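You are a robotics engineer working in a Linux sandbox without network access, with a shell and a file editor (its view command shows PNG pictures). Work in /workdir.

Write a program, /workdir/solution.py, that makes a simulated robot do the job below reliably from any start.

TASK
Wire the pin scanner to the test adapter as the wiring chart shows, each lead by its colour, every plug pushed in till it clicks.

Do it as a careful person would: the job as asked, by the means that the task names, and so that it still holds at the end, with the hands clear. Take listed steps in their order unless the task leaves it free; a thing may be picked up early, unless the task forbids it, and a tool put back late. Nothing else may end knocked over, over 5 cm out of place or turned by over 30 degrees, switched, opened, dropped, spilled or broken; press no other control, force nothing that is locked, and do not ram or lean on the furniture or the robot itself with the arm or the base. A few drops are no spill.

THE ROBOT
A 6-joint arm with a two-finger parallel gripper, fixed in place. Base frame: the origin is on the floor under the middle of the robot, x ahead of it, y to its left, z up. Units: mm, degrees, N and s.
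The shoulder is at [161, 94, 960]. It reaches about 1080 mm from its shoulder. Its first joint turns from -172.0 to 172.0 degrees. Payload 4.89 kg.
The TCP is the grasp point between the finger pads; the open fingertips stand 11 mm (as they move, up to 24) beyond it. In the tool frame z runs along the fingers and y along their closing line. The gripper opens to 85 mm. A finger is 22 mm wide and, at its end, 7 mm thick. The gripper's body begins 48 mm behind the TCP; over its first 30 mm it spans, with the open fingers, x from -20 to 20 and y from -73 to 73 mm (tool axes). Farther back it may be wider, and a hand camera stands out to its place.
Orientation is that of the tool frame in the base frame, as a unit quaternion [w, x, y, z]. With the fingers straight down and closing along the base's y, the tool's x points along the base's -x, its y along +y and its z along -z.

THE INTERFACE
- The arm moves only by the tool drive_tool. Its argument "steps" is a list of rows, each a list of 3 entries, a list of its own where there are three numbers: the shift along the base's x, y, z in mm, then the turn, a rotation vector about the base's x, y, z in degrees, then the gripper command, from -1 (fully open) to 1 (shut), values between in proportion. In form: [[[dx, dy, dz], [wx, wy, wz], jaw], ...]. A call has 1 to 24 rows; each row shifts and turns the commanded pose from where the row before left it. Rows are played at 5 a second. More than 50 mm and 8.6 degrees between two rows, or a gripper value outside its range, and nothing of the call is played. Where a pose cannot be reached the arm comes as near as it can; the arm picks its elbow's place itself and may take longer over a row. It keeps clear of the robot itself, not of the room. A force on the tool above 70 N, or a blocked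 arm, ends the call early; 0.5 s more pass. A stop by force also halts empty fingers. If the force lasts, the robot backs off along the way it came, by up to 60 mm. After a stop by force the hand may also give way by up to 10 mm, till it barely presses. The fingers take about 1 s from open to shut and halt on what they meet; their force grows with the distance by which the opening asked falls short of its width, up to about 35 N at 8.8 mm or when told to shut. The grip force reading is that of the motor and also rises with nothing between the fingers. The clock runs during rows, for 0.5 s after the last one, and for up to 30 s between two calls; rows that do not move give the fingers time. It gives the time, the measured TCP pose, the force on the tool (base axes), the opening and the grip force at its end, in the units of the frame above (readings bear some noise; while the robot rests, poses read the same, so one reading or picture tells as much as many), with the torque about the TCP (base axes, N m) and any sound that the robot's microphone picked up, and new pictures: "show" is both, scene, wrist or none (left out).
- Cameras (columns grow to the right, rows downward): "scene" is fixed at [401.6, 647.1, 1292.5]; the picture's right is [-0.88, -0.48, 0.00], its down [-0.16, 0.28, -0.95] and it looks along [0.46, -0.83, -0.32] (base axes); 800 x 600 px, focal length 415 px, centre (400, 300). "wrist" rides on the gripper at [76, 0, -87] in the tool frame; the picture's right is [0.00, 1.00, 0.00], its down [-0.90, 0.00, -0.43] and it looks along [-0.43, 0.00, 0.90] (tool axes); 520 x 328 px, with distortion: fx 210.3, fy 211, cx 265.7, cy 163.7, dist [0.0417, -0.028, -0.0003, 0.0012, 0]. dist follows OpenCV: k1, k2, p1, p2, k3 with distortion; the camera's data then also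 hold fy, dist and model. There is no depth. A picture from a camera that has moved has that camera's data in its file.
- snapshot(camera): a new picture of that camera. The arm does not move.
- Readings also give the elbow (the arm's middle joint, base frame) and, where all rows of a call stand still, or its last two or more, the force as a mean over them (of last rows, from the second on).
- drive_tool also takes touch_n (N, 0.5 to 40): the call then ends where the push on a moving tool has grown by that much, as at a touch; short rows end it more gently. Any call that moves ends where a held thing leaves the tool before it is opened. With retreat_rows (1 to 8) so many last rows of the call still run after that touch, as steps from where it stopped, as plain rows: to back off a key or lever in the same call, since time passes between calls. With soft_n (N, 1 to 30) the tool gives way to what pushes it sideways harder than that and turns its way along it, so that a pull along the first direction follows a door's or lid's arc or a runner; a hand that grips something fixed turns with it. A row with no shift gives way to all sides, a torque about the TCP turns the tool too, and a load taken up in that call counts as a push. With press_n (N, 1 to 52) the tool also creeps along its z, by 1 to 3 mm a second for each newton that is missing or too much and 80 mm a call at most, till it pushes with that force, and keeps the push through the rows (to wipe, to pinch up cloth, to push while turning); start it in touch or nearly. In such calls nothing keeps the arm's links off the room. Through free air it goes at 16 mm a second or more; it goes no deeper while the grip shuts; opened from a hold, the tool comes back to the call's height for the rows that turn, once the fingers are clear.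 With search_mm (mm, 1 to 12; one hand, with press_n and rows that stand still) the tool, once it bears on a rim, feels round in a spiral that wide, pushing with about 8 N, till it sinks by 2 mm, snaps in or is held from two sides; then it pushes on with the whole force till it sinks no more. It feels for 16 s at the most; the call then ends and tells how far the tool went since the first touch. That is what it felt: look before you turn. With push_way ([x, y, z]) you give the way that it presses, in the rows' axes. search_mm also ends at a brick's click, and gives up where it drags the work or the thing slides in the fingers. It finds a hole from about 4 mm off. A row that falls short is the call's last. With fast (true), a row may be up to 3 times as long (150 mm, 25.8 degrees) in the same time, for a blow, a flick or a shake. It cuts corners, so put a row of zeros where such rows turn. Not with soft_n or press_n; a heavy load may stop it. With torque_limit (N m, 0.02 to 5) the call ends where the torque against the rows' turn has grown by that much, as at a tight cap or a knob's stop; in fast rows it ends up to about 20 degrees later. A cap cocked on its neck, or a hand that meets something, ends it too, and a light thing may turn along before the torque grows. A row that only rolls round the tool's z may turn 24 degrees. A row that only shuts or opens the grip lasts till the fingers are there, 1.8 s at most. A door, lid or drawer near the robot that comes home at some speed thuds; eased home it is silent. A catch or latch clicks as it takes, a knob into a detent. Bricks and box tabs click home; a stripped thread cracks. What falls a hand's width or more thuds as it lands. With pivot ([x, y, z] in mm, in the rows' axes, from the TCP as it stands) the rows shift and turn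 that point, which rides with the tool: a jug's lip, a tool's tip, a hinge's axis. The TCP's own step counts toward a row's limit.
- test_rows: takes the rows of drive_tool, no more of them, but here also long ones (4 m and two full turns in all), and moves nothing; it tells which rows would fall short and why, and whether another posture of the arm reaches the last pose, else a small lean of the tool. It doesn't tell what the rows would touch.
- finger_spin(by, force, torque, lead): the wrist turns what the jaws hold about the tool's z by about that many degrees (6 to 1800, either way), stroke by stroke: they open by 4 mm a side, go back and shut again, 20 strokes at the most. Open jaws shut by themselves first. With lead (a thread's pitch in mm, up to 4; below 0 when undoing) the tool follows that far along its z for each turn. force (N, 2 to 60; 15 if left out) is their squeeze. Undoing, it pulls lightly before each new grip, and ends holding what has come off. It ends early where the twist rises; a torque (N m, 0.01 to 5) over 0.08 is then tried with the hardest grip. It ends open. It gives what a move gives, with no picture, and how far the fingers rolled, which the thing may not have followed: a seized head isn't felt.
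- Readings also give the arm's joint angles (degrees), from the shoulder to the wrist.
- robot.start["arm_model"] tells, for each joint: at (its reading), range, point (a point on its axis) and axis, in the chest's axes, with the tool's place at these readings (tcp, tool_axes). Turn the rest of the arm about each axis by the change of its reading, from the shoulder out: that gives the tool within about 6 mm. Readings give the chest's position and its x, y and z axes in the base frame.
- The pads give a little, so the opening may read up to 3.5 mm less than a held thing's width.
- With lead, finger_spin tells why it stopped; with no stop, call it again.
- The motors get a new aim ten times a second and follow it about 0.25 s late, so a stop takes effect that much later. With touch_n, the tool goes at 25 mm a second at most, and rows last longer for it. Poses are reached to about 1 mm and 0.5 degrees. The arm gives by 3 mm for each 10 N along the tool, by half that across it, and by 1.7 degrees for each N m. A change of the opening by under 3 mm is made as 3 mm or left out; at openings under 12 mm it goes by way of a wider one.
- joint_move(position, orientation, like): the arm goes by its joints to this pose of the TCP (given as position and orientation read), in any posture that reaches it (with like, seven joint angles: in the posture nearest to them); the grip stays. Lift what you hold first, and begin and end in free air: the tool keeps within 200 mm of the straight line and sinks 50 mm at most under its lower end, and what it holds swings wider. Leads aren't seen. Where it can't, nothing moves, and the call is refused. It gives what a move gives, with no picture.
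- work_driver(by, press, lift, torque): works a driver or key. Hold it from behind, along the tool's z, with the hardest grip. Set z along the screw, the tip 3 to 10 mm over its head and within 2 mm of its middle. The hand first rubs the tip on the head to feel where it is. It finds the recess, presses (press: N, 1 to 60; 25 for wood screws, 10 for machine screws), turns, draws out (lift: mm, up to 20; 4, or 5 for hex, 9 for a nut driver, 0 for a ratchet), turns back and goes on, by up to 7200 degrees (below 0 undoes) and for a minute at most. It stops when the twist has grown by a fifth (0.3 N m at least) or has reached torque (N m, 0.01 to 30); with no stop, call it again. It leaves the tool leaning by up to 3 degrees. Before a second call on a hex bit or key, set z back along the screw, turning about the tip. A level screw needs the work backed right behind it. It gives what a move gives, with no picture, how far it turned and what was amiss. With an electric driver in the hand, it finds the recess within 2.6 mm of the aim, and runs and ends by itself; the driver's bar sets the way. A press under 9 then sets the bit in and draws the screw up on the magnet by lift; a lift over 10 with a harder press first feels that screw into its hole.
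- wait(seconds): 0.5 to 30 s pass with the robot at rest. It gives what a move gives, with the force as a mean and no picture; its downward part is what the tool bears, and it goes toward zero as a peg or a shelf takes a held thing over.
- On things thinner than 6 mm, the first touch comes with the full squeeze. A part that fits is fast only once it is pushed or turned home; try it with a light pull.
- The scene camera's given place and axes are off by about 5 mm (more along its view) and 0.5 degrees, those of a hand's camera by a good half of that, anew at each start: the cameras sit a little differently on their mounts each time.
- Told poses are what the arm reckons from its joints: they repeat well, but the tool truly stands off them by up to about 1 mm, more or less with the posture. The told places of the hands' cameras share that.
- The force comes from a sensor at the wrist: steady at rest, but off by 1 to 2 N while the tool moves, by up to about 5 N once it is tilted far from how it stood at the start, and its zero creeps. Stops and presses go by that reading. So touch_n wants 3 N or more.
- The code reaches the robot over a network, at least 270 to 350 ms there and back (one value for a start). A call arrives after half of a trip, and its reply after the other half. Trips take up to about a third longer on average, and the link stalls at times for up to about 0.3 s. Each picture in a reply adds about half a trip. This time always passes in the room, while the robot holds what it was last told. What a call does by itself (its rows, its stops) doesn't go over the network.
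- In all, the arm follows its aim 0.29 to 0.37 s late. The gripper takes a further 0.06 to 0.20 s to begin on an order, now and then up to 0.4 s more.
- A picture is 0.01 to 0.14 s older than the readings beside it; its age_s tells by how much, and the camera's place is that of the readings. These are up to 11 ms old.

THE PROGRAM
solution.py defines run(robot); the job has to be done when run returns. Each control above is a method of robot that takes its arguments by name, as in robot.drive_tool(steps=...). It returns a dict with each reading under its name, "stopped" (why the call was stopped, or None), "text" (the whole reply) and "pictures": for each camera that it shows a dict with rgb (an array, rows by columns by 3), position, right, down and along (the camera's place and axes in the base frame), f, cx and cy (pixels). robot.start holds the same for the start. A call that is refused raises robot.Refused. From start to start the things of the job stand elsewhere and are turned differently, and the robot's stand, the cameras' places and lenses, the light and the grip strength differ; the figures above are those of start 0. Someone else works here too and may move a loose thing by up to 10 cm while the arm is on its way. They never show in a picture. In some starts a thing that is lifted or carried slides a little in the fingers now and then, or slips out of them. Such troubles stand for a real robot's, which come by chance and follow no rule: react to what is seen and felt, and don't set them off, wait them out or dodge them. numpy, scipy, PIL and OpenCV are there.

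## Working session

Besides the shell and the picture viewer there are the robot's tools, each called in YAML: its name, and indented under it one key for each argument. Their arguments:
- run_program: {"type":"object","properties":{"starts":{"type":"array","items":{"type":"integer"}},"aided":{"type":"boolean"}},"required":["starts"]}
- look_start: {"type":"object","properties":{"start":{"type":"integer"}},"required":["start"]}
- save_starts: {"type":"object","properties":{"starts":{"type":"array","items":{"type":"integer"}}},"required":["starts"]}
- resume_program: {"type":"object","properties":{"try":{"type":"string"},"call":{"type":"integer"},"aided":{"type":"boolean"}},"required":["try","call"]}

Start 0 reads:
t: 0.0
position: [548.0, -328.5, 1008.2]
orientation: [0.0, 0.0, 1.0, 0.0]
ft_force: [0.0, 0.0, 0.0]
ft_torque: [0.0, 0.0, 0.0]
grip_width: 85.1
finger_force: 0.0
joint angles: [-47.1, 13.7, 0.0, 94.5, 108.2, 90.0, -47.1]
elbow: [134.1, -69.0, 1373.0]
chest position: [0.0, 0.3, 959.9]
chest axes: [[1.0, 0.0, 0.0], [0.0, 1.0, 0.0], [0.0, 0.0, 1.0]]
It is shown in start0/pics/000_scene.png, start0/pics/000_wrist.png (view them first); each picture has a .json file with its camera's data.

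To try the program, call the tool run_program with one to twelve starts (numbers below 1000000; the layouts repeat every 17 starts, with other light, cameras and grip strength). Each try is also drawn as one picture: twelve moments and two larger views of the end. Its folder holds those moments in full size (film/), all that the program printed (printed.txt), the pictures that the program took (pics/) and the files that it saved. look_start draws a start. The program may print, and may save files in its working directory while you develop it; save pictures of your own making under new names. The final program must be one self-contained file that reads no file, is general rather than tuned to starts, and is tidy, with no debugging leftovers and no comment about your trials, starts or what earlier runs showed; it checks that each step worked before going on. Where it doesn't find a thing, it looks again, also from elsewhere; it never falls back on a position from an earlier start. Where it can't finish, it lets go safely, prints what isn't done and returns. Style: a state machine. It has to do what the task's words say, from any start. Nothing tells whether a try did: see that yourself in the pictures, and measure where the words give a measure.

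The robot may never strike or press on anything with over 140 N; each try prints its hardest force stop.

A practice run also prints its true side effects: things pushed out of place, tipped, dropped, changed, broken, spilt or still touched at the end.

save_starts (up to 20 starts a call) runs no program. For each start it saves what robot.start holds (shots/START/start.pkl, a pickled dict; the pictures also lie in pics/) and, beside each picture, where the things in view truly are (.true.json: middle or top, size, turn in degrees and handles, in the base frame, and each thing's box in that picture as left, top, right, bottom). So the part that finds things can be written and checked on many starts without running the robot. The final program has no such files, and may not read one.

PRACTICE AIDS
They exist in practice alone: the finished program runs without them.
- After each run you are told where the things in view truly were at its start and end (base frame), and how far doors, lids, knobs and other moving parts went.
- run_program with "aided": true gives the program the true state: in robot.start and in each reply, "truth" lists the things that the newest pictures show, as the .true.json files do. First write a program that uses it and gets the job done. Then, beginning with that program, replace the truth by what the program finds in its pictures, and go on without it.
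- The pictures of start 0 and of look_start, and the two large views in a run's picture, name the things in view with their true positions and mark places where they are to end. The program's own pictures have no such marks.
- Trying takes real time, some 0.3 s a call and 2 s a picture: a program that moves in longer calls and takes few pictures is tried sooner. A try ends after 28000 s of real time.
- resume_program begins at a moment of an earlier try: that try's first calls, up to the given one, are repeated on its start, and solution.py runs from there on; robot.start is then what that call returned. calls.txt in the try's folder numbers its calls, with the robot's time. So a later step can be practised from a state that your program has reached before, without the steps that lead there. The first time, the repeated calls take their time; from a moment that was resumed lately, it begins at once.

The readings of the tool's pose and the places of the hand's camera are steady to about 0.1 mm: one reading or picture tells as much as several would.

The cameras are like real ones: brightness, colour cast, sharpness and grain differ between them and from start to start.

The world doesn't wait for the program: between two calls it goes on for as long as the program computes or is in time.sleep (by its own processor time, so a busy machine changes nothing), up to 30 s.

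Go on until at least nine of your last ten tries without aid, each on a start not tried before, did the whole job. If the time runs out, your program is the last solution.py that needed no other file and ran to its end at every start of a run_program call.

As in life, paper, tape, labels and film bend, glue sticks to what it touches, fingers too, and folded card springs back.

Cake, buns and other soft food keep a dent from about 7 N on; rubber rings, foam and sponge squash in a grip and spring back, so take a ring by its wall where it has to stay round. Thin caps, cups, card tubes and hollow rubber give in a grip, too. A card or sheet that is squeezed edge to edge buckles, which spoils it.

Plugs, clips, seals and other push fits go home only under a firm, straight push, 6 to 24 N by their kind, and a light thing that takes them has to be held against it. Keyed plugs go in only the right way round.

```bash
cd /workdir && ls -laR . | head -50 && cat start0/pics/*.json
```

```text
.:
total 16
drwxr-xr-x  4 agent agent 4096 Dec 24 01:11 .
drwxr-xr-x 22 root  root  4096 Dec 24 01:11 ..
drwxr-xr-x  2 agent agent 4096 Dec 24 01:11 pics
drwxr-xr-x  3 agent agent 4096 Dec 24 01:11 start0

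./pics:
total 8
drwxr-xr-x 2 agent agent 4096 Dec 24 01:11 .
drwxr-xr-x 4 agent agent 4096 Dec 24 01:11 ..

./start0:
total 12
drwxr-xr-x 3 agent agent 4096 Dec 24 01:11 .
drwxr-xr-x 4 agent agent 4096 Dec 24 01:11 ..
drwxr-xr-x 2 agent agent 4096 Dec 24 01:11 pics

./start0/pics:
total 804
drwxr-xr-x 2 agent agent   4096 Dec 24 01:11 .
drwxr-xr-x 3 agent agent   4096 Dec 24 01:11 ..
-rw-r--r-- 1 agent agent    197 Jan  1  1970 000_scene.json
-rw-r--r-- 1 agent agent 581141 Jan  1  1970 000_scene.png
-rw-r--r-- 1 agent agent    274 Jan  1  1970 000_wrist.json
-rw-r--r-- 1 agent agent 222633 Jan  1  1970 000_wrist.png
{"position": [401.6, 647.1, 1292.5], "right": [-0.8752, -0.4838, 0.0], "down": [-0.1565, 0.2831, -0.9462], "along": [0.4578, -0.8281, -0.3235], "f": 415.2, "cx": 400.0, "cy": 300.0, "age_s": 0.092}{"position": [471.7, -328.0, 1094.0], "right": [0.0016, 1.0, -0.0012], "down": [0.9023, -0.0009, 0.4312], "along": [0.4312, -0.0017, -0.9023], "f": 210.3, "cx": 265.7, "cy": 163.7, "fy": 211.0, "dist": [0.0417, -0.028, -0.0003, 0.0012, 0], "model": "radial", "age_s": 0.036}
```

View /workdir/start0/pics/000_scene.png

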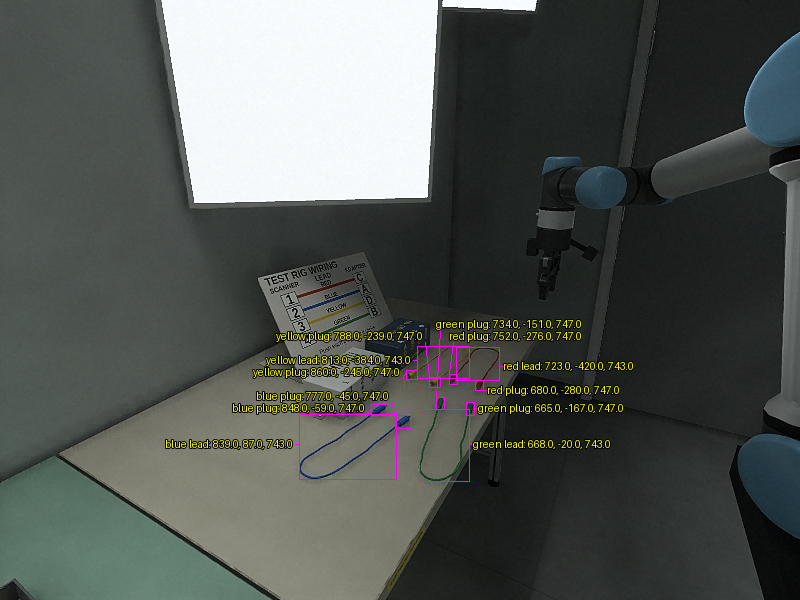

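View /workdir/start0/pics/000_wrist.png

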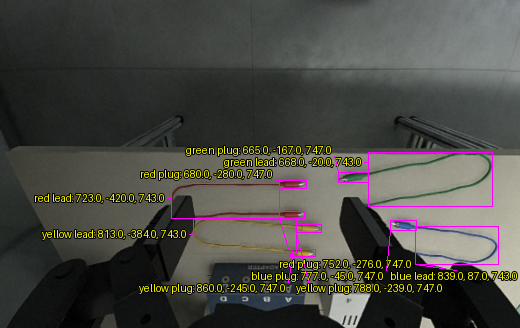

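save_starts:
  starts: [0,1,2,3,4,5,6,7,8,9,10,11,12,13,14,15,16]

```text
shots/0: start.pkl, pics/000_scene.true.json, pics/000_wrist.true.json
shots/1: start.pkl, pics/000_scene.true.json, pics/000_wrist.true.json
shots/2: start.pkl, pics/000_scene.true.json, pics/000_wrist.true.json
shots/3: start.pkl, pics/000_scene.true.json, pics/000_wrist.true.json
shots/4: start.pkl, pics/000_scene.true.json, pics/000_wrist.true.json
shots/5: start.pkl, pics/000_scene.true.json, pics/000_wrist.true.json
shots/6: start.pkl, pics/000_scene.true.json, pics/000_wrist.true.json
shots/7: start.pkl, pics/000_scene.true.json, pics/000_wrist.true.json
shots/8: start.pkl, pics/000_scene.true.json, pics/000_wrist.true.json
shots/9: start.pkl, pics/000_scene.true.json, pics/000_wrist.true.json
shots/10: start.pkl, pics/000_scene.true.json, pics/000_wrist.true.json
shots/11: start.pkl, pics/000_scene.true.json, pics/000_wrist.true.json
shots/12: start.pkl, pics/000_scene.true.json, pics/000_wrist.true.json
shots/13: start.pkl, pics/000_scene.true.json, pics/000_wrist.true.json
shots/14: start.pkl, pics/000_scene.true.json, pics/000_wrist.true.json
shots/15: start.pkl, pics/000_scene.true.json, pics/000_wrist.true.json
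shots/16: start.pkl, pics/000_scene.true.json, pics/000_wrist.true.json
```

```bash
cd /workdir && ls -R shots | head -30; nproc; free -g; python3 -c "import cv2, scipy, numpy; print(cv2.__version__, scipy.__version__, numpy.__version__)"; pip list 2>/dev/null
```

```text
shots:
0
1
10
11
12
13
14
15
16
2
3
4
5
6
7
8
9

shots/0:
pics
start.pkl

shots/0/pics:
000_scene.json
000_scene.png
000_scene.true.json
000_wrist.json
000_wrist.png
000_wrist.true.json
2
               total        used        free      shared  buff/cache   available
Mem:               3           0           3           0           0           3
Swap:              0           0           0
4.12.0 1.16.1 2.3.5
```

```bash
cd /workdir && cat shots/0/pics/000_scene.true.json; echo; python3 -c "
import pickle
for i in range(17):
    s=pickle.load(open(f'shots/{i}/start.pkl','rb'))
    if i==0:
        for k,v in s.items():
            if k!='pictures': print(k,':',v)
    print(i,s['position'],s['orientation'],s.get('chest position'), s['arm_model'] if False else '')
    for c,p in s['pictures'].items():
        print('   ',c,{k:(v if k!='rgb' else v.shape) for k,v in p.items()})
"
```

```text
{"time_s": 0.0, "things": [{"name": "red lead", "centre": [723.0, -420.0, 743.0], "corners": [[753.0, -301.0, 747.0], [681.0, -304.0, 747.0], [702.0, -511.0, 742.0], [755.0, -505.0, 742.0]], "top_z": 747.0, "box": [456, 347, 499, 380]}, {"name": "red plug", "centre": [680.0, -280.0, 747.0], "size": [14.0, 14.0, 52.0], "yaw": 162.0, "tilt": 90, "foot_top_z": [740.0, 754.0], "box": [475, 380, 483, 390]}, {"name": "red plug", "centre": [752.0, -276.0, 747.0], "size": [14.0, 14.0, 52.0], "yaw": 42.0, "tilt": 90, "foot_top_z": [740.0, 754.0], "box": [449, 374, 457, 384]}, {"name": "blue lead", "centre": [839.0, 87.0,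 743.0], "corners": [[836.0, 183.0, 742.0], [782.0, -21.0, 747.0], [852.0, -35.0, 747.0], [883.0, 173.0, 742.0]], "top_z": 747.0, "box": [299, 414, 396, 479]}, {"name": "blue plug", "centre": [777.0, -45.0, 747.0], "size": [14.0, 14.0, 52.0], "yaw": -5.0, "tilt": 90, "foot_top_z": [740.0, 754.0], "box": [395, 415, 411, 428]}, {"name": "blue plug", "centre": [848.0, -59.0, 747.0], "size": [14.0, 14.0, 52.0], "yaw": 157.0, "tilt": 90, "foot_top_z": [740.0, 754.0], "box": [371, 404, 387, 415]}, {"name": "yellow lead", "centre": [813.0, -384.0, 743.0], "corners": [[786.0, -263.0, 747.0], [781.0, -472.0, 742.0], [834.0, -478.0, 742.0], [858.0, -269.0, 747.0]], "top_z": 747.0, "box": [417, 346, 469, 378]}, {"name": "yellow plug", "centre": [788.0, -239.0, 747.0], "size": [14.0, 14.0, 52.0], "yaw": 10.0, "tilt": 90, "foot_top_z": [740.0, 754.0], "box": [429, 377, 440, 387]}, {"name": "yellow plug", "centre": [860.0, -245.0, 747.0], "size": [14.0, 14.0, 52.0], "yaw": 8.0, "tilt": 90, "foot_top_z": [740.0, 754.0], "box": [406, 370, 417, 379]}, {"name": "green lead", "centre": [668.0, -20.0, 743.0], "corners": [[669.0, 79.0, 742.0], [626.0, 65.0, 742.0], [659.0, -143.0, 747.0], [729.0, -127.0, 747.0]], "top_z": 747.0, "box": [419, 409, 469, 481]}, {"name": "green plug", "centre": [665.0, -167.0, 747.0], "size": [14.0, 14.0, 52.0], "yaw": 29.0, "tilt": 90, "foot_top_z": [740.0, 754.0], "box": [466, 402, 474, 415]}, {"name": "green plug", "centre": [734.0, -151.0, 747.0], "size": [14.0, 14.0, 52.0], "yaw": -172.0, "tilt": 90, "foot_top_z": [740.0, 754.0], "box": [436, 397, 444, 409]}]}
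stopped : None
text : t: 0.0
position: [548.0, -328.5, 1008.2]
orientation: [0.0, 0.0, 1.0, 0.0]
ft_force: [0.0, 0.0, 0.0]
ft_torque: [0.0, 0.0, 0.0]
grip_width: 85.1
finger_force: 0.0
joint angles: [-47.1, 13.7, 0.0, 94.5, 108.2, 90.0, -47.1]
elbow: [134.1, -69.0, 1373.0]
chest position: [0.0, 0.3, 959.9]
chest axes: [[1.0, 0.0, 0.0], [0.0, 1.0, 0.0], [0.0, 0.0, 1.0]]
t : 0.0
position : [548.0, -328.5, 1008.2]
orientation : [0.0, 0.0, 1.0, 0.0]
ft_force : [0.0, 0.0, 0.0]
ft_torque : [0.0, 0.0, 0.0]
grip_width : 85.1
finger_force : 0.0
joint angles : [-47.1, 13.7, 0.0, 94.5, 108.2, 90.0, -47.1]
elbow : [134.1, -69.0, 1373.0]
chest position : [0.0, 0.3, 959.9]
chest axes : [[1.0, 0.0, 0.0], [0.0, 1.0, 0.0], [0.0, 0.0, 1.0]]
arm_model : {'at': [-47.1, 13.67, 0.0, 94.54, 108.2, 90.01, -47.11], 'range': [[-170.0, 170.0], [-95.0, 112.0], [0.0, 0.0], [2.0, 164.0], [-66.0, 273.0], [-170.0, 170.0], [-175.0, 175.0]], 'point': [[60.0, 0.0, 0.0], [161.1, 93.9, 0.0], [161.1, 93.9, 0.0], [133.5, -68.8, 413.0], [387.0, -341.6, 290.5], [480.0, -255.2, 290.5], [548.1, -328.4, 190.5]], 'axis': [[0.0, 0.0, 1.0], [0.7326, 0.6807, 0.0], [0.0, 0.0, 0.0], [0.7326, 0.6807, 0.0], [-0.7326, -0.6807, 0.0], [-0.6807, 0.7326, 0.0001], [-0.0002, 0.0, -1.0]], 'slides': [False, False, False, False, False, False, False], 'tcp': [548.0, -328.4, 48.4], 'tool_axes': [[-1.0, 0.0, 0.0002], [0.0, 1.0, 0.0], [-0.0002, 0.0, -1.0]]}
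0 [548.0, -328.5, 1008.2] [0.0, 0.0, 1.0, 0.0] [0.0, 0.3, 959.9] 
    scene {'position': array([ 401.6,  647.1, 1292.5]), 'right': array([-0.8752, -0.4838,  0.    ]), 'down': array([-0.1565,  0.2831, -0.9462]), 'along': array([ 0.4578, -0.8281, -0.3235]), 'f': 415.2, 'cx': 400.0, 'cy': 300.0, 'age_s': 0.092, 'rgb': (600, 800, 3)}
    wrist {'position': array([ 471.7, -328. , 1094. ]), 'right': array([ 0.0016,  1.    , -0.0012]), 'down': array([ 9.023e-01, -9.000e-04,  4.312e-01]), 'along': array([ 0.4312, -0.0017, -0.9023]), 'f': 210.3, 'cx': 265.7, 'cy': 163.7, 'fy': 211.0, 'dist': array([ 0.0417, -0.028 , -0.0003,  0.0012,  0.    ]), 'model': 'radial', 'age_s': 0.036, 'rgb': (328, 520, 3)}
1 [579.9, 51.4, 1078.2] [0.001, 0.0, 1.0, 0.0] [0.1, -0.0, 960.1] 
    scene {'position': array([ 222. , -497.7, 1291.9]), 'right': array([ 0.7563, -0.6542,  0.    ]), 'down': array([-0.3188, -0.3685, -0.8733]), 'along': array([ 0.5713,  0.6605, -0.4872]), 'f': 349.6, 'cx': 400.0, 'cy': 300.0, 'age_s': 0.096, 'rgb': (600, 800, 3)}
    wrist {'position': array([ 503.6,   51.3, 1163.6]), 'right': array([-7.e-04,  1.e+00, -9.e-04]), 'down': array([0.9017, 0.001 , 0.4324]), 'along': array([ 4.324e-01, -5.000e-04, -9.017e-01]), 'f': 210.3, 'cx': 265.7, 'cy': 163.7, 'fy': 211.0, 'dist': array([ 0.0417, -0.028 , -0.0003,  0.0012,  0.    ]), 'model': 'radial', 'age_s': 0.049, 'rgb': (328, 520, 3)}
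2 [402.3, -176.7, 1042.4] [-0.001, -0.001, 1.0, -0.001] [-0.1, 0.1, 959.9] 
    scene {'position': array([ 399.7,  646.8, 1292.3]), 'right': array([-0.9944,  0.1054,  0.    ]), 'down': array([ 0.0407,  0.3845, -0.9222]), 'along': array([-0.0972, -0.9171, -0.3866]), 'f': 377.1, 'cx': 400.0, 'cy': 300.0, 'age_s': 0.038, 'rgb': (600, 800, 3)}
    wrist {'position': array([ 325.9, -176.6, 1128.3]), 'right': array([-3.0e-04,  1.0e+00, -1.5e-03]), 'down': array([9.032e-01, 9.000e-04, 4.292e-01]), 'along': array([ 0.4292, -0.0012, -0.9032]), 'f': 210.3, 'cx': 265.7, 'cy': 163.7, 'fy': 211.0, 'dist': array([ 0.0417, -0.028 , -0.0003,  0.0012,  0.    ]), 'model': 'radial', 'age_s': 0.026, 'rgb': (328, 520, 3)}
3 [411.6, 172.2, 1101.8] [0.001, 0.0, 1.0, 0.0] [0.0, 0.1, 959.8] 
    scene {'position': array([ 401.3, -497.8, 1291.2]), 'right': array([ 0.8768, -0.4808,  0.    ]), 'down': array([-0.3318, -0.605 , -0.7238]), 'along': array([ 0.348 ,  0.6347, -0.69  ]), 'f': 305.1, 'cx': 400.0, 'cy': 300.0, 'age_s': 0.112, 'rgb': (600, 800, 3)}
    wrist {'position': array([ 335.5,  172.4, 1187.3]), 'right': array([1.e-04, 1.e+00, 0.e+00]), 'down': array([ 9.025e-01, -1.000e-04,  4.307e-01]), 'along': array([ 0.4307, -0.    , -0.9025]), 'f': 210.3, 'cx': 265.7, 'cy': 163.7, 'fy': 211.0, 'dist': array([ 0.0417, -0.028 , -0.0003,  0.0012,  0.    ]), 'model': 'radial', 'age_s': 0.107, 'rgb': (328, 520, 3)}
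4 [407.0, -332.0, 1057.8] [0.0, 0.0, 1.0, 0.0] [-0.1, 0.1, 960.3] 
    scene {'position': array([ 401.6, -648. , 1291.2]), 'right': array([ 0.7729, -0.6345,  0.    ]), 'down': array([-0.4487, -0.5466, -0.707 ]), 'along': array([ 0.4486,  0.5465, -0.7072]), 'f': 377.7, 'cx': 400.0, 'cy': 300.0, 'age_s': 0.104, 'rgb': (600, 800, 3)}
    wrist {'position': array([ 330.9, -332.4, 1143.3]), 'right': array([-0.0011,  1.    ,  0.0013]), 'down': array([9.032e-01, 5.000e-04, 4.292e-01]), 'along': array([ 0.4292,  0.0017, -0.9032]), 'f': 210.3, 'cx': 265.7, 'cy': 163.7, 'fy': 211.0, 'dist': array([ 0.0417, -0.028 , -0.0003,  0.0012,  0.    ]), 'model': 'radial', 'age_s': 0.021, 'rgb': (328, 520, 3)}
5 [406.5, -215.3, 1062.4] [0.0, 0.0, 1.0, 0.0] [0.1, 0.0, 959.8] 
    scene {'position': array([ 221.9,  498.4, 1451.2]), 'right': array([-0.6381, -0.7699,  0.    ]), 'down': array([-0.5356,  0.444 , -0.7183]), 'along': array([ 0.5531, -0.4584, -0.6957]), 'f': 367.2, 'cx': 400.0, 'cy': 300.0, 'age_s': 0.029, 'rgb': (600, 800, 3)}
    wrist {'position': array([ 330.1, -215.3, 1148.2]), 'right': array([-4.0e-04,  1.0e+00,  1.1e-03]), 'down': array([ 9.026e-01, -1.000e-04,  4.305e-01]), 'along': array([ 0.4305,  0.0012, -0.9026]), 'f': 210.3, 'cx': 265.7, 'cy': 163.7, 'fy': 211.0, 'dist': array([ 0.0417, -0.028 , -0.0003,  0.0012,  0.    ]), 'model': 'radial', 'age_s': 0.047, 'rgb': (328, 520, 3)}
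6 [558.8, -38.7, 1093.5] [0.001, -0.001, 1.0, 0.0] [-0.1, -0.0, 960.0] 
    scene {'position': array([ 401.4,  647.1, 1292.4]), 'right': array([-0.905 , -0.4254,  0.    ]), 'down': array([-0.1554,  0.3306, -0.9309]), 'along': array([ 0.396 , -0.8424, -0.3653]), 'f': 385.7, 'cx': 400.0, 'cy': 300.0, 'age_s': 0.083, 'rgb': (600, 800, 3)}
    wrist {'position': array([ 481.9,  -38.9, 1179.1]), 'right': array([-1.e-03,  1.e+00,  7.e-04]), 'down': array([9.018e-01, 6.000e-04, 4.320e-01]), 'along': array([ 0.432 ,  0.0011, -0.9018]), 'f': 210.3, 'cx': 265.7, 'cy': 163.7, 'fy': 211.0, 'dist': array([ 0.0417, -0.028 , -0.0003,  0.0012,  0.    ]), 'model': 'radial', 'age_s': 0.026, 'rgb': (328, 520, 3)}
7 [553.2, 89.4, 1027.5] [0.0, 0.0, 1.0, 0.0] [-0.1, -0.1, 959.9] 
    scene {'position': array([  52.4, -647.6, 1293. ]), 'right': array([ 0.7052, -0.709 ,  0.    ]), 'down': array([-0.136 , -0.1353, -0.9814]), 'along': array([ 0.6958,  0.6921, -0.1919]), 'f': 331.7, 'cx': 400.0, 'cy': 300.0, 'age_s': 0.045, 'rgb': (600, 800, 3)}
    wrist {'position': array([ 477.1,   89.3, 1113. ]), 'right': array([6.e-04, 1.e+00, 9.e-04]), 'down': array([ 9.033e-01, -9.000e-04,  4.290e-01]), 'along': array([ 4.290e-01,  5.000e-04, -9.033e-01]), 'f': 210.3, 'cx': 265.7, 'cy': 163.7, 'fy': 211.0, 'dist': array([ 0.0417, -0.028 , -0.0003,  0.0012,  0.    ]), 'model': 'radial', 'age_s': 0.037, 'rgb': (328, 520, 3)}
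8 [525.1, 139.7, 1090.3] [0.0, 0.0, 1.0, 0.0] [-0.2, 0.2, 960.0] 
    scene {'position': array([  52.3,  647.4, 1292.9]), 'right': array([-0.7593, -0.6507,  0.    ]), 'down': array([-0.1418,  0.1654, -0.976 ]), 'along': array([ 0.6351, -0.7411, -0.2179]), 'f': 373.5, 'cx': 400.0, 'cy': 300.0, 'age_s': 0.106, 'rgb': (600, 800, 3)}
    wrist {'position': array([ 449. ,  139.9, 1175.8]), 'right': array([6.e-04, 1.e+00, 8.e-04]), 'down': array([ 9.027e-01, -8.000e-04,  4.303e-01]), 'along': array([ 4.303e-01,  4.000e-04, -9.027e-01]), 'f': 210.3, 'cx': 265.7, 'cy': 163.7, 'fy': 211.0, 'dist': array([ 0.0417, -0.028 , -0.0003,  0.0012,  0.    ]), 'model': 'radial', 'age_s': 0.107, 'rgb': (328, 520, 3)}
9 [437.0, 185.0, 1093.6] [0.0, 0.0, 1.0, 0.0] [0.1, -0.0, 960.0] 
    scene {'position': array([ 222.6,  648.6, 1291.8]), 'right': array([-0.4695, -0.8829,  0.    ]), 'down': array([-0.4696,  0.2497, -0.8468]), 'along': array([ 0.7477, -0.3976, -0.5319]), 'f': 337.7, 'cx': 400.0, 'cy': 300.0, 'age_s': 0.099, 'rgb': (600, 800, 3)}
    wrist {'position': array([ 360.7,  185.1, 1179.3]), 'right': array([-3.e-04,  1.e+00, -5.e-04]), 'down': array([9.019e-01, 5.000e-04, 4.320e-01]), 'along': array([ 4.320e-01, -3.000e-04, -9.019e-01]), 'f': 210.3, 'cx': 265.7, 'cy': 163.7, 'fy': 211.0, 'dist': array([ 0.0417, -0.028 , -0.0003,  0.0012,  0.    ]), 'model': 'radial', 'age_s': 0.029, 'rgb': (328, 520, 3)}
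10 [557.6, 275.9, 1105.1] [0.0, -0.001, 1.0, 0.0] [0.0, 0.1, 960.0] 
    scene {'position': array([  50.8, -647.2, 1291.6]), 'right': array([ 0.9525, -0.3047,  0.    ]), 'down': array([-0.1784, -0.5576, -0.8107]), 'along': array([ 0.247 ,  0.7722, -0.5855]), 'f': 327.6, 'cx': 400.0, 'cy': 300.0, 'age_s': 0.025, 'rgb': (600, 800, 3)}
    wrist {'position': array([ 481.4,  275.9, 1190.7]), 'right': array([-1.e-03,  1.e+00, -4.e-04]), 'down': array([0.9029, 0.0011, 0.4298]), 'along': array([ 4.298e-01,  1.000e-04, -9.029e-01]), 'f': 210.3, 'cx': 265.7, 'cy': 163.7, 'fy': 211.0, 'dist': array([ 0.0417, -0.028 , -0.0003,  0.0012,  0.    ]), 'model': 'radial', 'age_s': 0.03, 'rgb': (328, 520, 3)}
11 [585.4, 112.9, 1014.8] [-0.001, 0.0, 1.0, 0.0] [-0.0, -0.1, 959.9] 
    scene {'position': array([ 402. , -498.6, 1291.1]), 'right': array([ 0.5587, -0.8294,  0.    ]), 'down': array([-0.6019, -0.4055, -0.6879]), 'along': array([ 0.5705,  0.3844, -0.7258]), 'f': 391.5, 'cx': 400.0, 'cy': 300.0, 'age_s': 0.11, 'rgb': (600, 800, 3)}
    wrist {'position': array([ 509.1,  112.7, 1100.7]), 'right': array([ 6.0e-04,  1.0e+00, -1.9e-03]), 'down': array([9.033e-01, 2.000e-04, 4.290e-01]), 'along': array([ 0.429 , -0.002 , -0.9033]), 'f': 210.3, 'cx': 265.7, 'cy': 163.7, 'fy': 211.0, 'dist': array([ 0.0417, -0.028 , -0.0003,  0.0012,  0.    ]), 'model': 'radial', 'age_s': 0.092, 'rgb': (328, 520, 3)}
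12 [432.0, -229.6, 1057.6] [0.0, 0.0, 1.0, -0.001] [-0.0, -0.1, 960.1] 
    scene {'position': array([  52. ,  647.7, 1291.8]), 'right': array([-0.7549, -0.6558,  0.    ]), 'down': array([-0.3418,  0.3934, -0.8535]), 'along': array([ 0.5597, -0.6443, -0.5212]), 'f': 344.5, 'cx': 400.0, 'cy': 300.0, 'age_s': 0.028, 'rgb': (600, 800, 3)}
    wrist {'position': array([ 355.4, -229.6, 1143.2]), 'right': array([-3.e-04,  1.e+00, -0.e+00]), 'down': array([9.029e-01, 4.000e-04, 4.300e-01]), 'along': array([ 4.300e-01,  1.000e-04, -9.029e-01]), 'f': 210.3, 'cx': 265.7, 'cy': 163.7, 'fy': 211.0, 'dist': array([ 0.0417, -0.028 , -0.0003,  0.0012,  0.    ]), 'model': 'radial', 'age_s': 0.045, 'rgb': (328, 520, 3)}
13 [631.3, 99.6, 1065.9] [0.0, 0.0, 1.0, 0.0] [0.1, 0.1, 960.0] 
    scene {'position': array([ 222.7, -648.7, 1291.9]), 'right': array([ 0.4291, -0.9032,  0.    ]), 'down': array([-0.4554, -0.2164, -0.8636]), 'along': array([ 0.78  ,  0.3706, -0.5042]), 'f': 298.2, 'cx': 400.0, 'cy': 300.0, 'age_s': 0.073, 'rgb': (600, 800, 3)}
    wrist {'position': array([ 554.8,   99.4, 1151.8]), 'right': array([-1.e-03,  1.e+00, -4.e-04]), 'down': array([0.9025, 0.0012, 0.4306]), 'along': array([ 4.306e-01,  1.000e-04, -9.025e-01]), 'f': 210.3, 'cx': 265.7, 'cy': 163.7, 'fy': 211.0, 'dist': array([ 0.0417, -0.028 , -0.0003,  0.0012,  0.    ]), 'model': 'radial', 'age_s': 0.032, 'rgb': (328, 520, 3)}
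14 [495.3, -235.5, 1108.1] [-0.001, 0.0, 1.0, 0.0] [0.1, 0.0, 959.9] 
    scene {'position': array([  53.2,  648.7, 1293.1]), 'right': array([-0.3736, -0.9276,  0.    ]), 'down': array([-0.153 ,  0.0616, -0.9863]), 'along': array([ 0.9149, -0.3685, -0.1649]), 'f': 320.0, 'cx': 400.0, 'cy': 300.0, 'age_s': 0.089, 'rgb': (600, 800, 3)}
    wrist {'position': array([ 418.8, -235.3, 1193.6]), 'right': array([-1.e-03,  1.e+00, -7.e-04]), 'down': array([0.9031, 0.0011, 0.4294]), 'along': array([ 4.294e-01, -2.000e-04, -9.031e-01]), 'f': 210.3, 'cx': 265.7, 'cy': 163.7, 'fy': 211.0, 'dist': array([ 0.0417, -0.028 , -0.0003,  0.0012,  0.    ]), 'model': 'radial', 'age_s': 0.09, 'rgb': (328, 520, 3)}
15 [559.9, 96.2, 1112.3] [0.0, 0.0, 1.0, 0.0] [-0.1, -0.0, 960.0] 
    scene {'position': array([ 222.6,  648.2, 1292.1]), 'right': array([-0.5837, -0.8119,  0.    ]), 'down': array([-0.3517,  0.2528, -0.9013]), 'along': array([ 0.7318, -0.5261, -0.4331]), 'f': 394.1, 'cx': 400.0, 'cy': 300.0, 'age_s': 0.108, 'rgb': (600, 800, 3)}
    wrist {'position': array([ 483.5,   96.6, 1197.9]), 'right': array([7.0e-04, 1.0e+00, 2.2e-03]), 'down': array([ 0.902 , -0.0015,  0.4316]), 'along': array([ 0.4316,  0.0017, -0.902 ]), 'f': 210.3, 'cx': 265.7, 'cy': 163.7, 'fy': 211.0, 'dist': array([ 0.0417, -0.028 , -0.0003,  0.0012,  0.    ]), 'model': 'radial', 'age_s': 0.033, 'rgb': (328, 520, 3)}
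16 [433.5, -372.6, 1020.6] [0.0, 0.0, 1.0, 0.0] [0.1, 0.0, 959.9] 
    scene {'position': array([ 400.5,  647.2, 1291.5]), 'right': array([-0.9855, -0.1695,  0.    ]), 'down': array([-0.1017,  0.5909, -0.8003]), 'along': array([ 0.1357, -0.7887, -0.5996]), 'f': 386.4, 'cx': 400.0, 'cy': 300.0, 'age_s': 0.097, 'rgb': (600, 800, 3)}
    wrist {'position': array([ 357.1, -372.9, 1106.5]), 'right': array([-4.e-04,  1.e+00,  3.e-04]), 'down': array([9.030e-01, 3.000e-04, 4.295e-01]), 'along': array([ 4.295e-01,  4.000e-04, -9.030e-01]), 'f': 210.3, 'cx': 265.7, 'cy': 163.7, 'fy': 211.0, 'dist': array([ 0.0417, -0.028 , -0.0003,  0.0012,  0.    ]), 'model': 'radial', 'age_s': 0.024, 'rgb': (328, 520, 3)}
```

```bash
cd /workdir && mkdir -p v && python3 -c "
import pickle, cv2, numpy as np, json
S=[pickle.load(open(f'shots/{i}/start.pkl','rb')) for i in range(17)]
for k in range(0,17,4):
    ims=[s['pictures']['scene']['rgb'] for s in S[k:k+4]]
    while len(ims)<4: ims.append(np.zeros_like(ims[0]))
    cv2.imwrite(f'v/scene{k}.png', np.vstack([np.hstack(ims[:2]),np.hstack(ims[2:])])[:,:,::-1])
ims=[s['pictures']['wrist']['rgb'] for s in S]+[np.zeros((328,520,3),np.uint8)]
for k in (0,9):
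    cv2.imwrite(f'v/wrist{k}.png', np.vstack([np.hstack(ims[k+3*j:k+3*j+3]) for j in range(3)])[:,:,::-1])
for i in range(17):
    print('--',i)
    seen=set()
    for c in ('scene','wrist'):
        for t in json.load(open(f'shots/{i}/pics/000_{c}.true.json'))['things']:
            key=(t['name'],tuple(t['centre']))
            if key in seen: continue
            seen.add(key); print('  ',t['name'],t['centre'],t.get('size',''),t.get('yaw',''),t.get('tilt',''))
"
```

```text
-- 0
   red lead [723.0, -420.0, 743.0]   
   red plug [680.0, -280.0, 747.0] [14.0, 14.0, 52.0] 162.0 90
   red plug [752.0, -276.0, 747.0] [14.0, 14.0, 52.0] 42.0 90
   blue lead [839.0, 87.0, 743.0]   
   blue plug [777.0, -45.0, 747.0] [14.0, 14.0, 52.0] -5.0 90
   blue plug [848.0, -59.0, 747.0] [14.0, 14.0, 52.0] 157.0 90
   yellow lead [813.0, -384.0, 743.0]   
   yellow plug [788.0, -239.0, 747.0] [14.0, 14.0, 52.0] 10.0 90
   yellow plug [860.0, -245.0, 747.0] [14.0, 14.0, 52.0] 8.0 90
   green lead [668.0, -20.0, 743.0]   
   green plug [665.0, -167.0, 747.0] [14.0, 14.0, 52.0] 29.0 90
   green plug [734.0, -151.0, 747.0] [14.0, 14.0, 52.0] -172.0 90
-- 1
   red lead [774.0, -212.0, 743.0]   
   red plug [749.0, -68.0, 747.0] [14.0, 14.0, 52.0] 144.0 90
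   red plug [821.0, -73.0, 747.0] [14.0, 14.0, 52.0] 42.0 90
   blue lead [792.0, 290.0, 743.0]   
   blue plug [765.0, 146.0, 747.0] [14.0, 14.0, 52.0] 8.0 90
   blue plug [836.0, 150.0, 747.0] [14.0, 14.0, 52.0] 171.0 90
   yellow lead [817.0, -252.0, 744.0]   
   yellow plug [783.0, -109.0, 747.0] [14.0, 14.0, 52.0] 180.0 90
   yellow plug [855.0, -111.0, 747.0] [14.0, 14.0, 52.0] 178.0 90
   green lead [730.0, 217.0, 743.0]   
   green plug [698.0, 110.0, 747.0] [14.0, 14.0, 52.0] -25.0 90
   green plug [756.0, 67.0, 747.0] [14.0, 14.0, 52.0] 139.0 90
-- 2
   red lead [578.0, -435.0, 743.0]   
   red plug [588.0, -289.0, 747.0] [14.0, 14.0, 52.0] -9.0 90
   red plug [653.0, -310.0, 747.0] [14.0, 14.0, 52.0] 157.0 90
   blue lead [739.0, 56.0, 743.0]   
   blue plug [698.0, -77.0, 747.0] [14.0, 14.0, 52.0] -9.0 90
   blue plug [768.0, -92.0, 747.0] [14.0, 14.0, 52.0] 163.0 90
   yellow lead [657.0, -354.0, 743.0]   
   yellow plug [658.0, -209.0, 747.0] [14.0, 14.0, 52.0] 45.0 90
   yellow plug [730.0, -224.0, 747.0] [14.0, 14.0, 52.0] 13.0 90
   green lead [552.0, 38.0, 742.0]   
   green plug [551.0, -109.0, 747.0] [14.0, 14.0, 52.0] -167.0 90
   green plug [621.0, -91.0, 747.0] [14.0, 14.0, 52.0] -168.0 90
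-- 3
   red lead [628.0, -386.0, 743.0]   
   red plug [592.0, -244.0, 747.0] [14.0, 14.0, 52.0] 159.0 90
   red plug [664.0, -244.0, 747.0] [14.0, 14.0, 52.0] 41.0 90
   blue lead [806.0, -16.0, 743.0]   
   blue plug [743.0, -134.0, 747.0] [14.0, 14.0, 52.0] -25.0 90
   blue plug [806.0, -168.0, 747.0] [14.0, 14.0, 52.0] 147.0 90
   yellow lead [744.0, -382.0, 743.0]   
   yellow plug [719.0, -238.0, 747.0] [14.0, 14.0, 52.0] 9.0 90
   yellow plug [791.0, -244.0, 747.0] [14.0, 14.0, 52.0] 8.0 90
   green lead [761.0, 83.0, 743.0]   
   green plug [710.0, -55.0, 747.0] [14.0, 14.0, 52.0] 18.0 90
   green plug [782.0, -62.0, 747.0] [14.0, 14.0, 52.0] 167.0 90
-- 4
   red lead [683.0, -222.0, 743.0]   
   red plug [613.0, -93.0, 747.0] [14.0, 14.0, 52.0] 173.0 90
   red plug [682.0, -75.0, 747.0] [14.0, 14.0, 52.0] 55.0 90
   blue lead [813.0, 203.0, 743.0]   
   blue plug [737.0, 89.0, 747.0] [14.0, 14.0, 52.0] -27.0 90
   blue plug [798.0, 52.0, 747.0] [14.0, 14.0, 52.0] 143.0 90
   yellow lead [796.0, -199.0, 743.0]   
   yellow plug [742.0, -63.0, 747.0] [14.0, 14.0, 52.0] 21.0 90
   yellow plug [813.0, -53.0, 747.0] [14.0, 14.0, 52.0] 20.0 90
   green lead [618.0, 151.0, 743.0]   
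   green plug [617.0, 5.0, 747.0] [14.0, 14.0, 52.0] 31.0 90
   green plug [687.0, 22.0, 747.0] [14.0, 14.0, 52.0] -171.0 90
-- 5
   red lead [558.0, -245.0, 744.0]   
   red plug [550.0, -101.0, 747.0] [14.0, 14.0, 52.0] -152.0 89
   red plug [618.0, -111.0, 747.0] [14.0, 14.0, 52.0] -38.0 90
   blue lead [722.0, 163.0, 743.0]   
   blue plug [690.0, 23.0, 747.0] [14.0, 14.0, 52.0] 1.0 90
   blue plug [761.0, 20.0, 747.0] [14.0, 14.0, 52.0] 177.0 90
   yellow lead [570.0, -184.0, 743.0]   
   yellow plug [600.0, -42.0, 747.0] [14.0, 14.0, 52.0] 149.0 90
   yellow plug [667.0, -72.0, 747.0] [14.0, 14.0, 52.0] 151.0 90
   green lead [680.0, 301.0, 744.0]   
   green plug [578.0, 187.0, 747.0] [14.0, 14.0, 52.0] -15.0 90
   green plug [652.0, 163.0, 747.0] [14.0, 14.0, 52.0] 169.0 89
-- 6
   red lead [719.0, -443.0, 743.0]   
   red plug [657.0, -311.0, 747.0] [14.0, 14.0, 52.0] 169.0 90
   red plug [728.0, -297.0, 747.0] [14.0, 14.0, 52.0] 52.0 90
   blue lead [833.0, 70.0, 743.0]   
   blue plug [773.0, -63.0, 747.0] [14.0, 14.0, 52.0] -4.0 90
   blue plug [844.0, -76.0, 747.0] [14.0, 14.0, 52.0] 158.0 90
   yellow lead [847.0, -446.0, 743.0]   
   yellow plug [798.0, -308.0, 747.0] [14.0, 14.0, 52.0] 19.0 90
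   yellow plug [870.0, -301.0, 747.0] [14.0, 14.0, 52.0] 17.0 90
   green lead [698.0, -4.0, 743.0]   
   green plug [669.0, -148.0, 747.0] [14.0, 14.0, 52.0] 24.0 90
   green plug [741.0, -144.0, 747.0] [14.0, 14.0, 52.0] 178.0 90
-- 7
   red lead [721.0, -378.0, 744.0]   
   red plug [702.0, -233.0, 747.0] [14.0, 14.0, 52.0] 168.0 90
   red plug [773.0, -241.0, 747.0] [14.0, 14.0, 52.0] 159.0 90
   blue lead [764.0, 241.0, 743.0]   
   blue plug [722.0, 101.0, 747.0] [14.0, 14.0, 52.0] 6.0 90
   blue plug [793.0, 97.0, 747.0] [14.0, 14.0, 52.0] 163.0 90
   yellow lead [699.0, -250.0, 743.0]   
   yellow plug [702.0, -103.0, 747.0] [14.0, 14.0, 52.0] 5.0 90
   yellow plug [772.0, -122.0, 747.0] [14.0, 14.0, 52.0] 0.0 90
   green lead [665.0, 140.0, 743.0]   
   green plug [641.0, -1.0, 747.0] [14.0, 14.0, 52.0] 8.0 90
   green plug [712.0, -2.0, 747.0] [14.0, 14.0, 52.0] 176.0 90
-- 8
   red lead [766.0, -371.0, 743.0]   
   red plug [749.0, -226.0, 747.0] [14.0, 14.0, 52.0] 125.0 90
   red plug [820.0, -235.0, 747.0] [14.0, 14.0, 52.0] 7.0 90
   blue lead [813.0, 106.0, 743.0]   
   blue plug [794.0, -46.0, 747.0] [14.0, 14.0, 52.0] 26.0 90
   blue plug [860.0, -19.0, 747.0] [14.0, 14.0, 52.0] -163.0 90
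   yellow lead [814.0, -256.0, 743.0]   
   yellow plug [703.0, -159.0, 747.0] [14.0, 14.0, 52.0] 37.0 90
   yellow plug [767.0, -126.0, 747.0] [14.0, 14.0, 52.0] 31.0 90
   green lead [750.0, 206.0, 743.0]   
   green plug [688.0, 73.0, 747.0] [14.0, 14.0, 52.0] 13.0 90
   green plug [759.0, 60.0, 747.0] [14.0, 14.0, 52.0] 163.0 90
-- 9
   red lead [677.0, -389.0, 743.0]   
   red plug [668.0, -246.0, 747.0] [14.0, 14.0, 52.0] 0.0 90
   red plug [740.0, -253.0, 747.0] [14.0, 14.0, 52.0] 166.0 90
   blue lead [866.0, 87.0, 743.0]   
   blue plug [798.0, -25.0, 747.0] [14.0, 14.0, 52.0] -31.0 90
   blue plug [856.0, -66.0, 747.0] [14.0, 14.0, 52.0] 139.0 90
   yellow lead [739.0, -259.0, 743.0]   
   yellow plug [704.0, -116.0, 747.0] [14.0, 14.0, 52.0] 32.0 90
   yellow plug [776.0, -117.0, 747.0] [14.0, 14.0, 52.0] 19.0 90
   green lead [638.0, 154.0, 739.0]   
   green plug [677.0, 12.0, 747.0] [14.0, 14.0, 52.0] -149.0 90
   green plug [739.0, 50.0, 747.0] [14.0, 14.0, 52.0] -149.0 90
-- 10
   red lead [646.0, -330.0, 743.0]   
   red plug [568.0, -206.0, 747.0] [14.0, 14.0, 52.0] 176.0 90
   red plug [637.0, -184.0, 747.0] [14.0, 14.0, 52.0] 59.0 90
   blue lead [713.0, 190.0, 743.0]   
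   blue plug [695.0, 45.0, 747.0] [14.0, 14.0, 52.0] 18.0 90
   blue plug [766.0, 54.0, 747.0] [14.0, 14.0, 52.0] 172.0 90
   yellow lead [739.0, -217.0, 742.0]   
   yellow plug [671.0, -93.0, 747.0] [14.0, 14.0, 52.0] 28.0 90
   yellow plug [739.0, -69.0, 747.0] [14.0, 14.0, 52.0] 24.0 90
   green lead [675.0, 265.0, 744.0]   
   green plug [640.0, 122.0, 747.0] [14.0, 14.0, 52.0] 177.0 90
   green plug [712.0, 125.0, 747.0] [14.0, 14.0, 52.0] -180.0 90
-- 11
   red lead [675.0, -453.0, 743.0]   
   red plug [703.0, -310.0, 747.0] [14.0, 14.0, 52.0] -88.0 89
   red plug [770.0, -341.0, 747.0] [14.0, 14.0, 52.0] 3.0 90
   blue lead [762.0, 75.0, 743.0]   
   blue plug [730.0, -68.0, 747.0] [14.0, 14.0, 52.0] 8.0 90
   blue plug [802.0, -66.0, 747.0] [14.0, 14.0, 52.0] 170.0 90
   yellow lead [731.0, -317.0, 743.0]   
   yellow plug [745.0, -171.0, 747.0] [14.0, 14.0, 52.0] 9.0 90
   yellow plug [813.0, -195.0, 747.0] [14.0, 14.0, 52.0] -3.0 90
   green lead [617.0, -27.0, 743.0]   
   green plug [627.0, -173.0, 747.0] [14.0, 14.0, 52.0] 40.0 90
   green plug [695.0, -151.0, 747.0] [14.0, 14.0, 52.0] -167.0 90
-- 12
   red lead [718.0, -218.0, 743.0]   
   red plug [681.0, -76.0, 747.0] [14.0, 14.0, 52.0] 159.0 90
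   red plug [753.0, -76.0, 747.0] [14.0, 14.0, 52.0] 41.0 90
   blue lead [792.0, 203.0, 743.0]   
   blue plug [778.0, 56.0, 747.0] [14.0, 14.0, 52.0] 14.0 90
   blue plug [849.0, 68.0, 747.0] [14.0, 14.0, 52.0] 176.0 90
   yellow lead [867.0, -269.0, 743.0]   
   yellow plug [792.0, -152.0, 747.0] [14.0, 14.0, 52.0] 34.0 90
   yellow plug [856.0, -119.0, 747.0] [14.0, 14.0, 52.0] 33.0 90
   green lead [732.0, 288.0, 744.0]   
   green plug [753.0, 140.0, 747.0] [14.0, 14.0, 52.0] -166.0 90
   green plug [820.0, 173.0, 747.0] [14.0, 14.0, 52.0] -161.0 90
-- 13
   red lead [696.0, -390.0, 743.0]   
   red plug [619.0, -264.0, 747.0] [14.0, 14.0, 52.0] 22.0 90
   red plug [687.0, -245.0, 747.0] [14.0, 14.0, 52.0] -164.0 90
   blue lead [782.0, 30.0, 743.0]   
   blue plug [735.0, -101.0, 747.0] [14.0, 14.0, 52.0] -11.0 90
   blue plug [804.0, -119.0, 747.0] [14.0, 14.0, 52.0] 161.0 90
   yellow lead [773.0, -347.0, 743.0]   
   yellow plug [749.0, -203.0, 747.0] [14.0, 14.0, 52.0] 3.0 90
   yellow plug [820.0, -208.0, 747.0] [14.0, 14.0, 52.0] 169.0 90
   green lead [634.0, 120.0, 743.0]   
   green plug [638.0, -27.0, 747.0] [14.0, 14.0, 52.0] 37.0 90
   green plug [707.0, -7.0, 747.0] [14.0, 14.0, 52.0] -169.0 90
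-- 14
   red lead [572.0, -407.0, 729.0]   
   red plug [605.0, -266.0, 747.0] [14.0, 14.0, 52.0] -29.0 90
   red plug [668.0, -303.0, 747.0] [14.0, 14.0, 52.0] -31.0 90
   blue lead [750.0, 28.0, 743.0]   
   blue plug [736.0, -118.0, 747.0] [14.0, 14.0, 52.0] -33.0 89
   blue plug [806.0, -107.0, 747.0] [14.0, 14.0, 52.0] 49.0 90
   yellow lead [711.0, -340.0, 743.0]   
   yellow plug [737.0, -195.0, 747.0] [14.0, 14.0, 52.0] -4.0 90
   yellow plug [802.0, -225.0, 747.0] [14.0, 14.0, 52.0] -7.0 90
   green lead [708.0, -25.0, 743.0]   
   green plug [614.0, -135.0, 747.0] [14.0, 14.0, 52.0] -27.0 90
   green plug [676.0, -169.0, 747.0] [14.0, 14.0, 52.0] -25.0 90
-- 15
   red lead [739.0, -297.0, 745.0]   
   red plug [675.0, -170.0, 747.0] [14.0, 14.0, 52.0] -179.0 90
   red plug [740.0, -148.0, 747.0] [14.0, 14.0, 52.0] -27.0 89
   blue lead [781.0, 187.0, 743.0]   
   blue plug [773.0, 41.0, 747.0] [14.0, 14.0, 52.0] 15.0 90
   blue plug [843.0, 54.0, 747.0] [14.0, 14.0, 52.0] 178.0 90
   yellow lead [773.0, -277.0, 743.0]   
   yellow plug [802.0, -133.0, 747.0] [14.0, 14.0, 52.0] 155.0 90
   yellow plug [867.0, -167.0, 747.0] [14.0, 14.0, 52.0] 158.0 90
   green lead [737.0, 77.0, 743.0]   
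   green plug [737.0, -36.0, 747.0] [14.0, 14.0, 52.0] -6.0 90
   green plug [805.0, -58.0, 747.0] [14.0, 14.0, 52.0] 158.0 90
-- 16
   red lead [693.0, -351.0, 744.0]   
   red plug [674.0, -205.0, 747.0] [14.0, 14.0, 52.0] 1.0 90
   red plug [746.0, -215.0, 747.0] [14.0, 14.0, 52.0] -159.0 89
   blue lead [769.0, 176.0, 743.0]   
   blue plug [781.0, 30.0, 747.0] [14.0, 14.0, 52.0] 30.0 90
   blue plug [849.0, 53.0, 747.0] [14.0, 14.0, 52.0] -173.0 90
   yellow lead [704.0, -256.0, 743.0]   
   yellow plug [758.0, -119.0, 747.0] [14.0, 14.0, 52.0] -16.0 90
   yellow plug [816.0, -162.0, 747.0] [14.0, 14.0, 52.0] -16.0 90
   green lead [781.0, 108.0, 745.0]   
   green plug [719.0, -9.0, 747.0] [14.0, 14.0, 52.0] -19.0 90
   green plug [782.0, -43.0, 747.0] [14.0, 14.0, 52.0] 150.0 90
```

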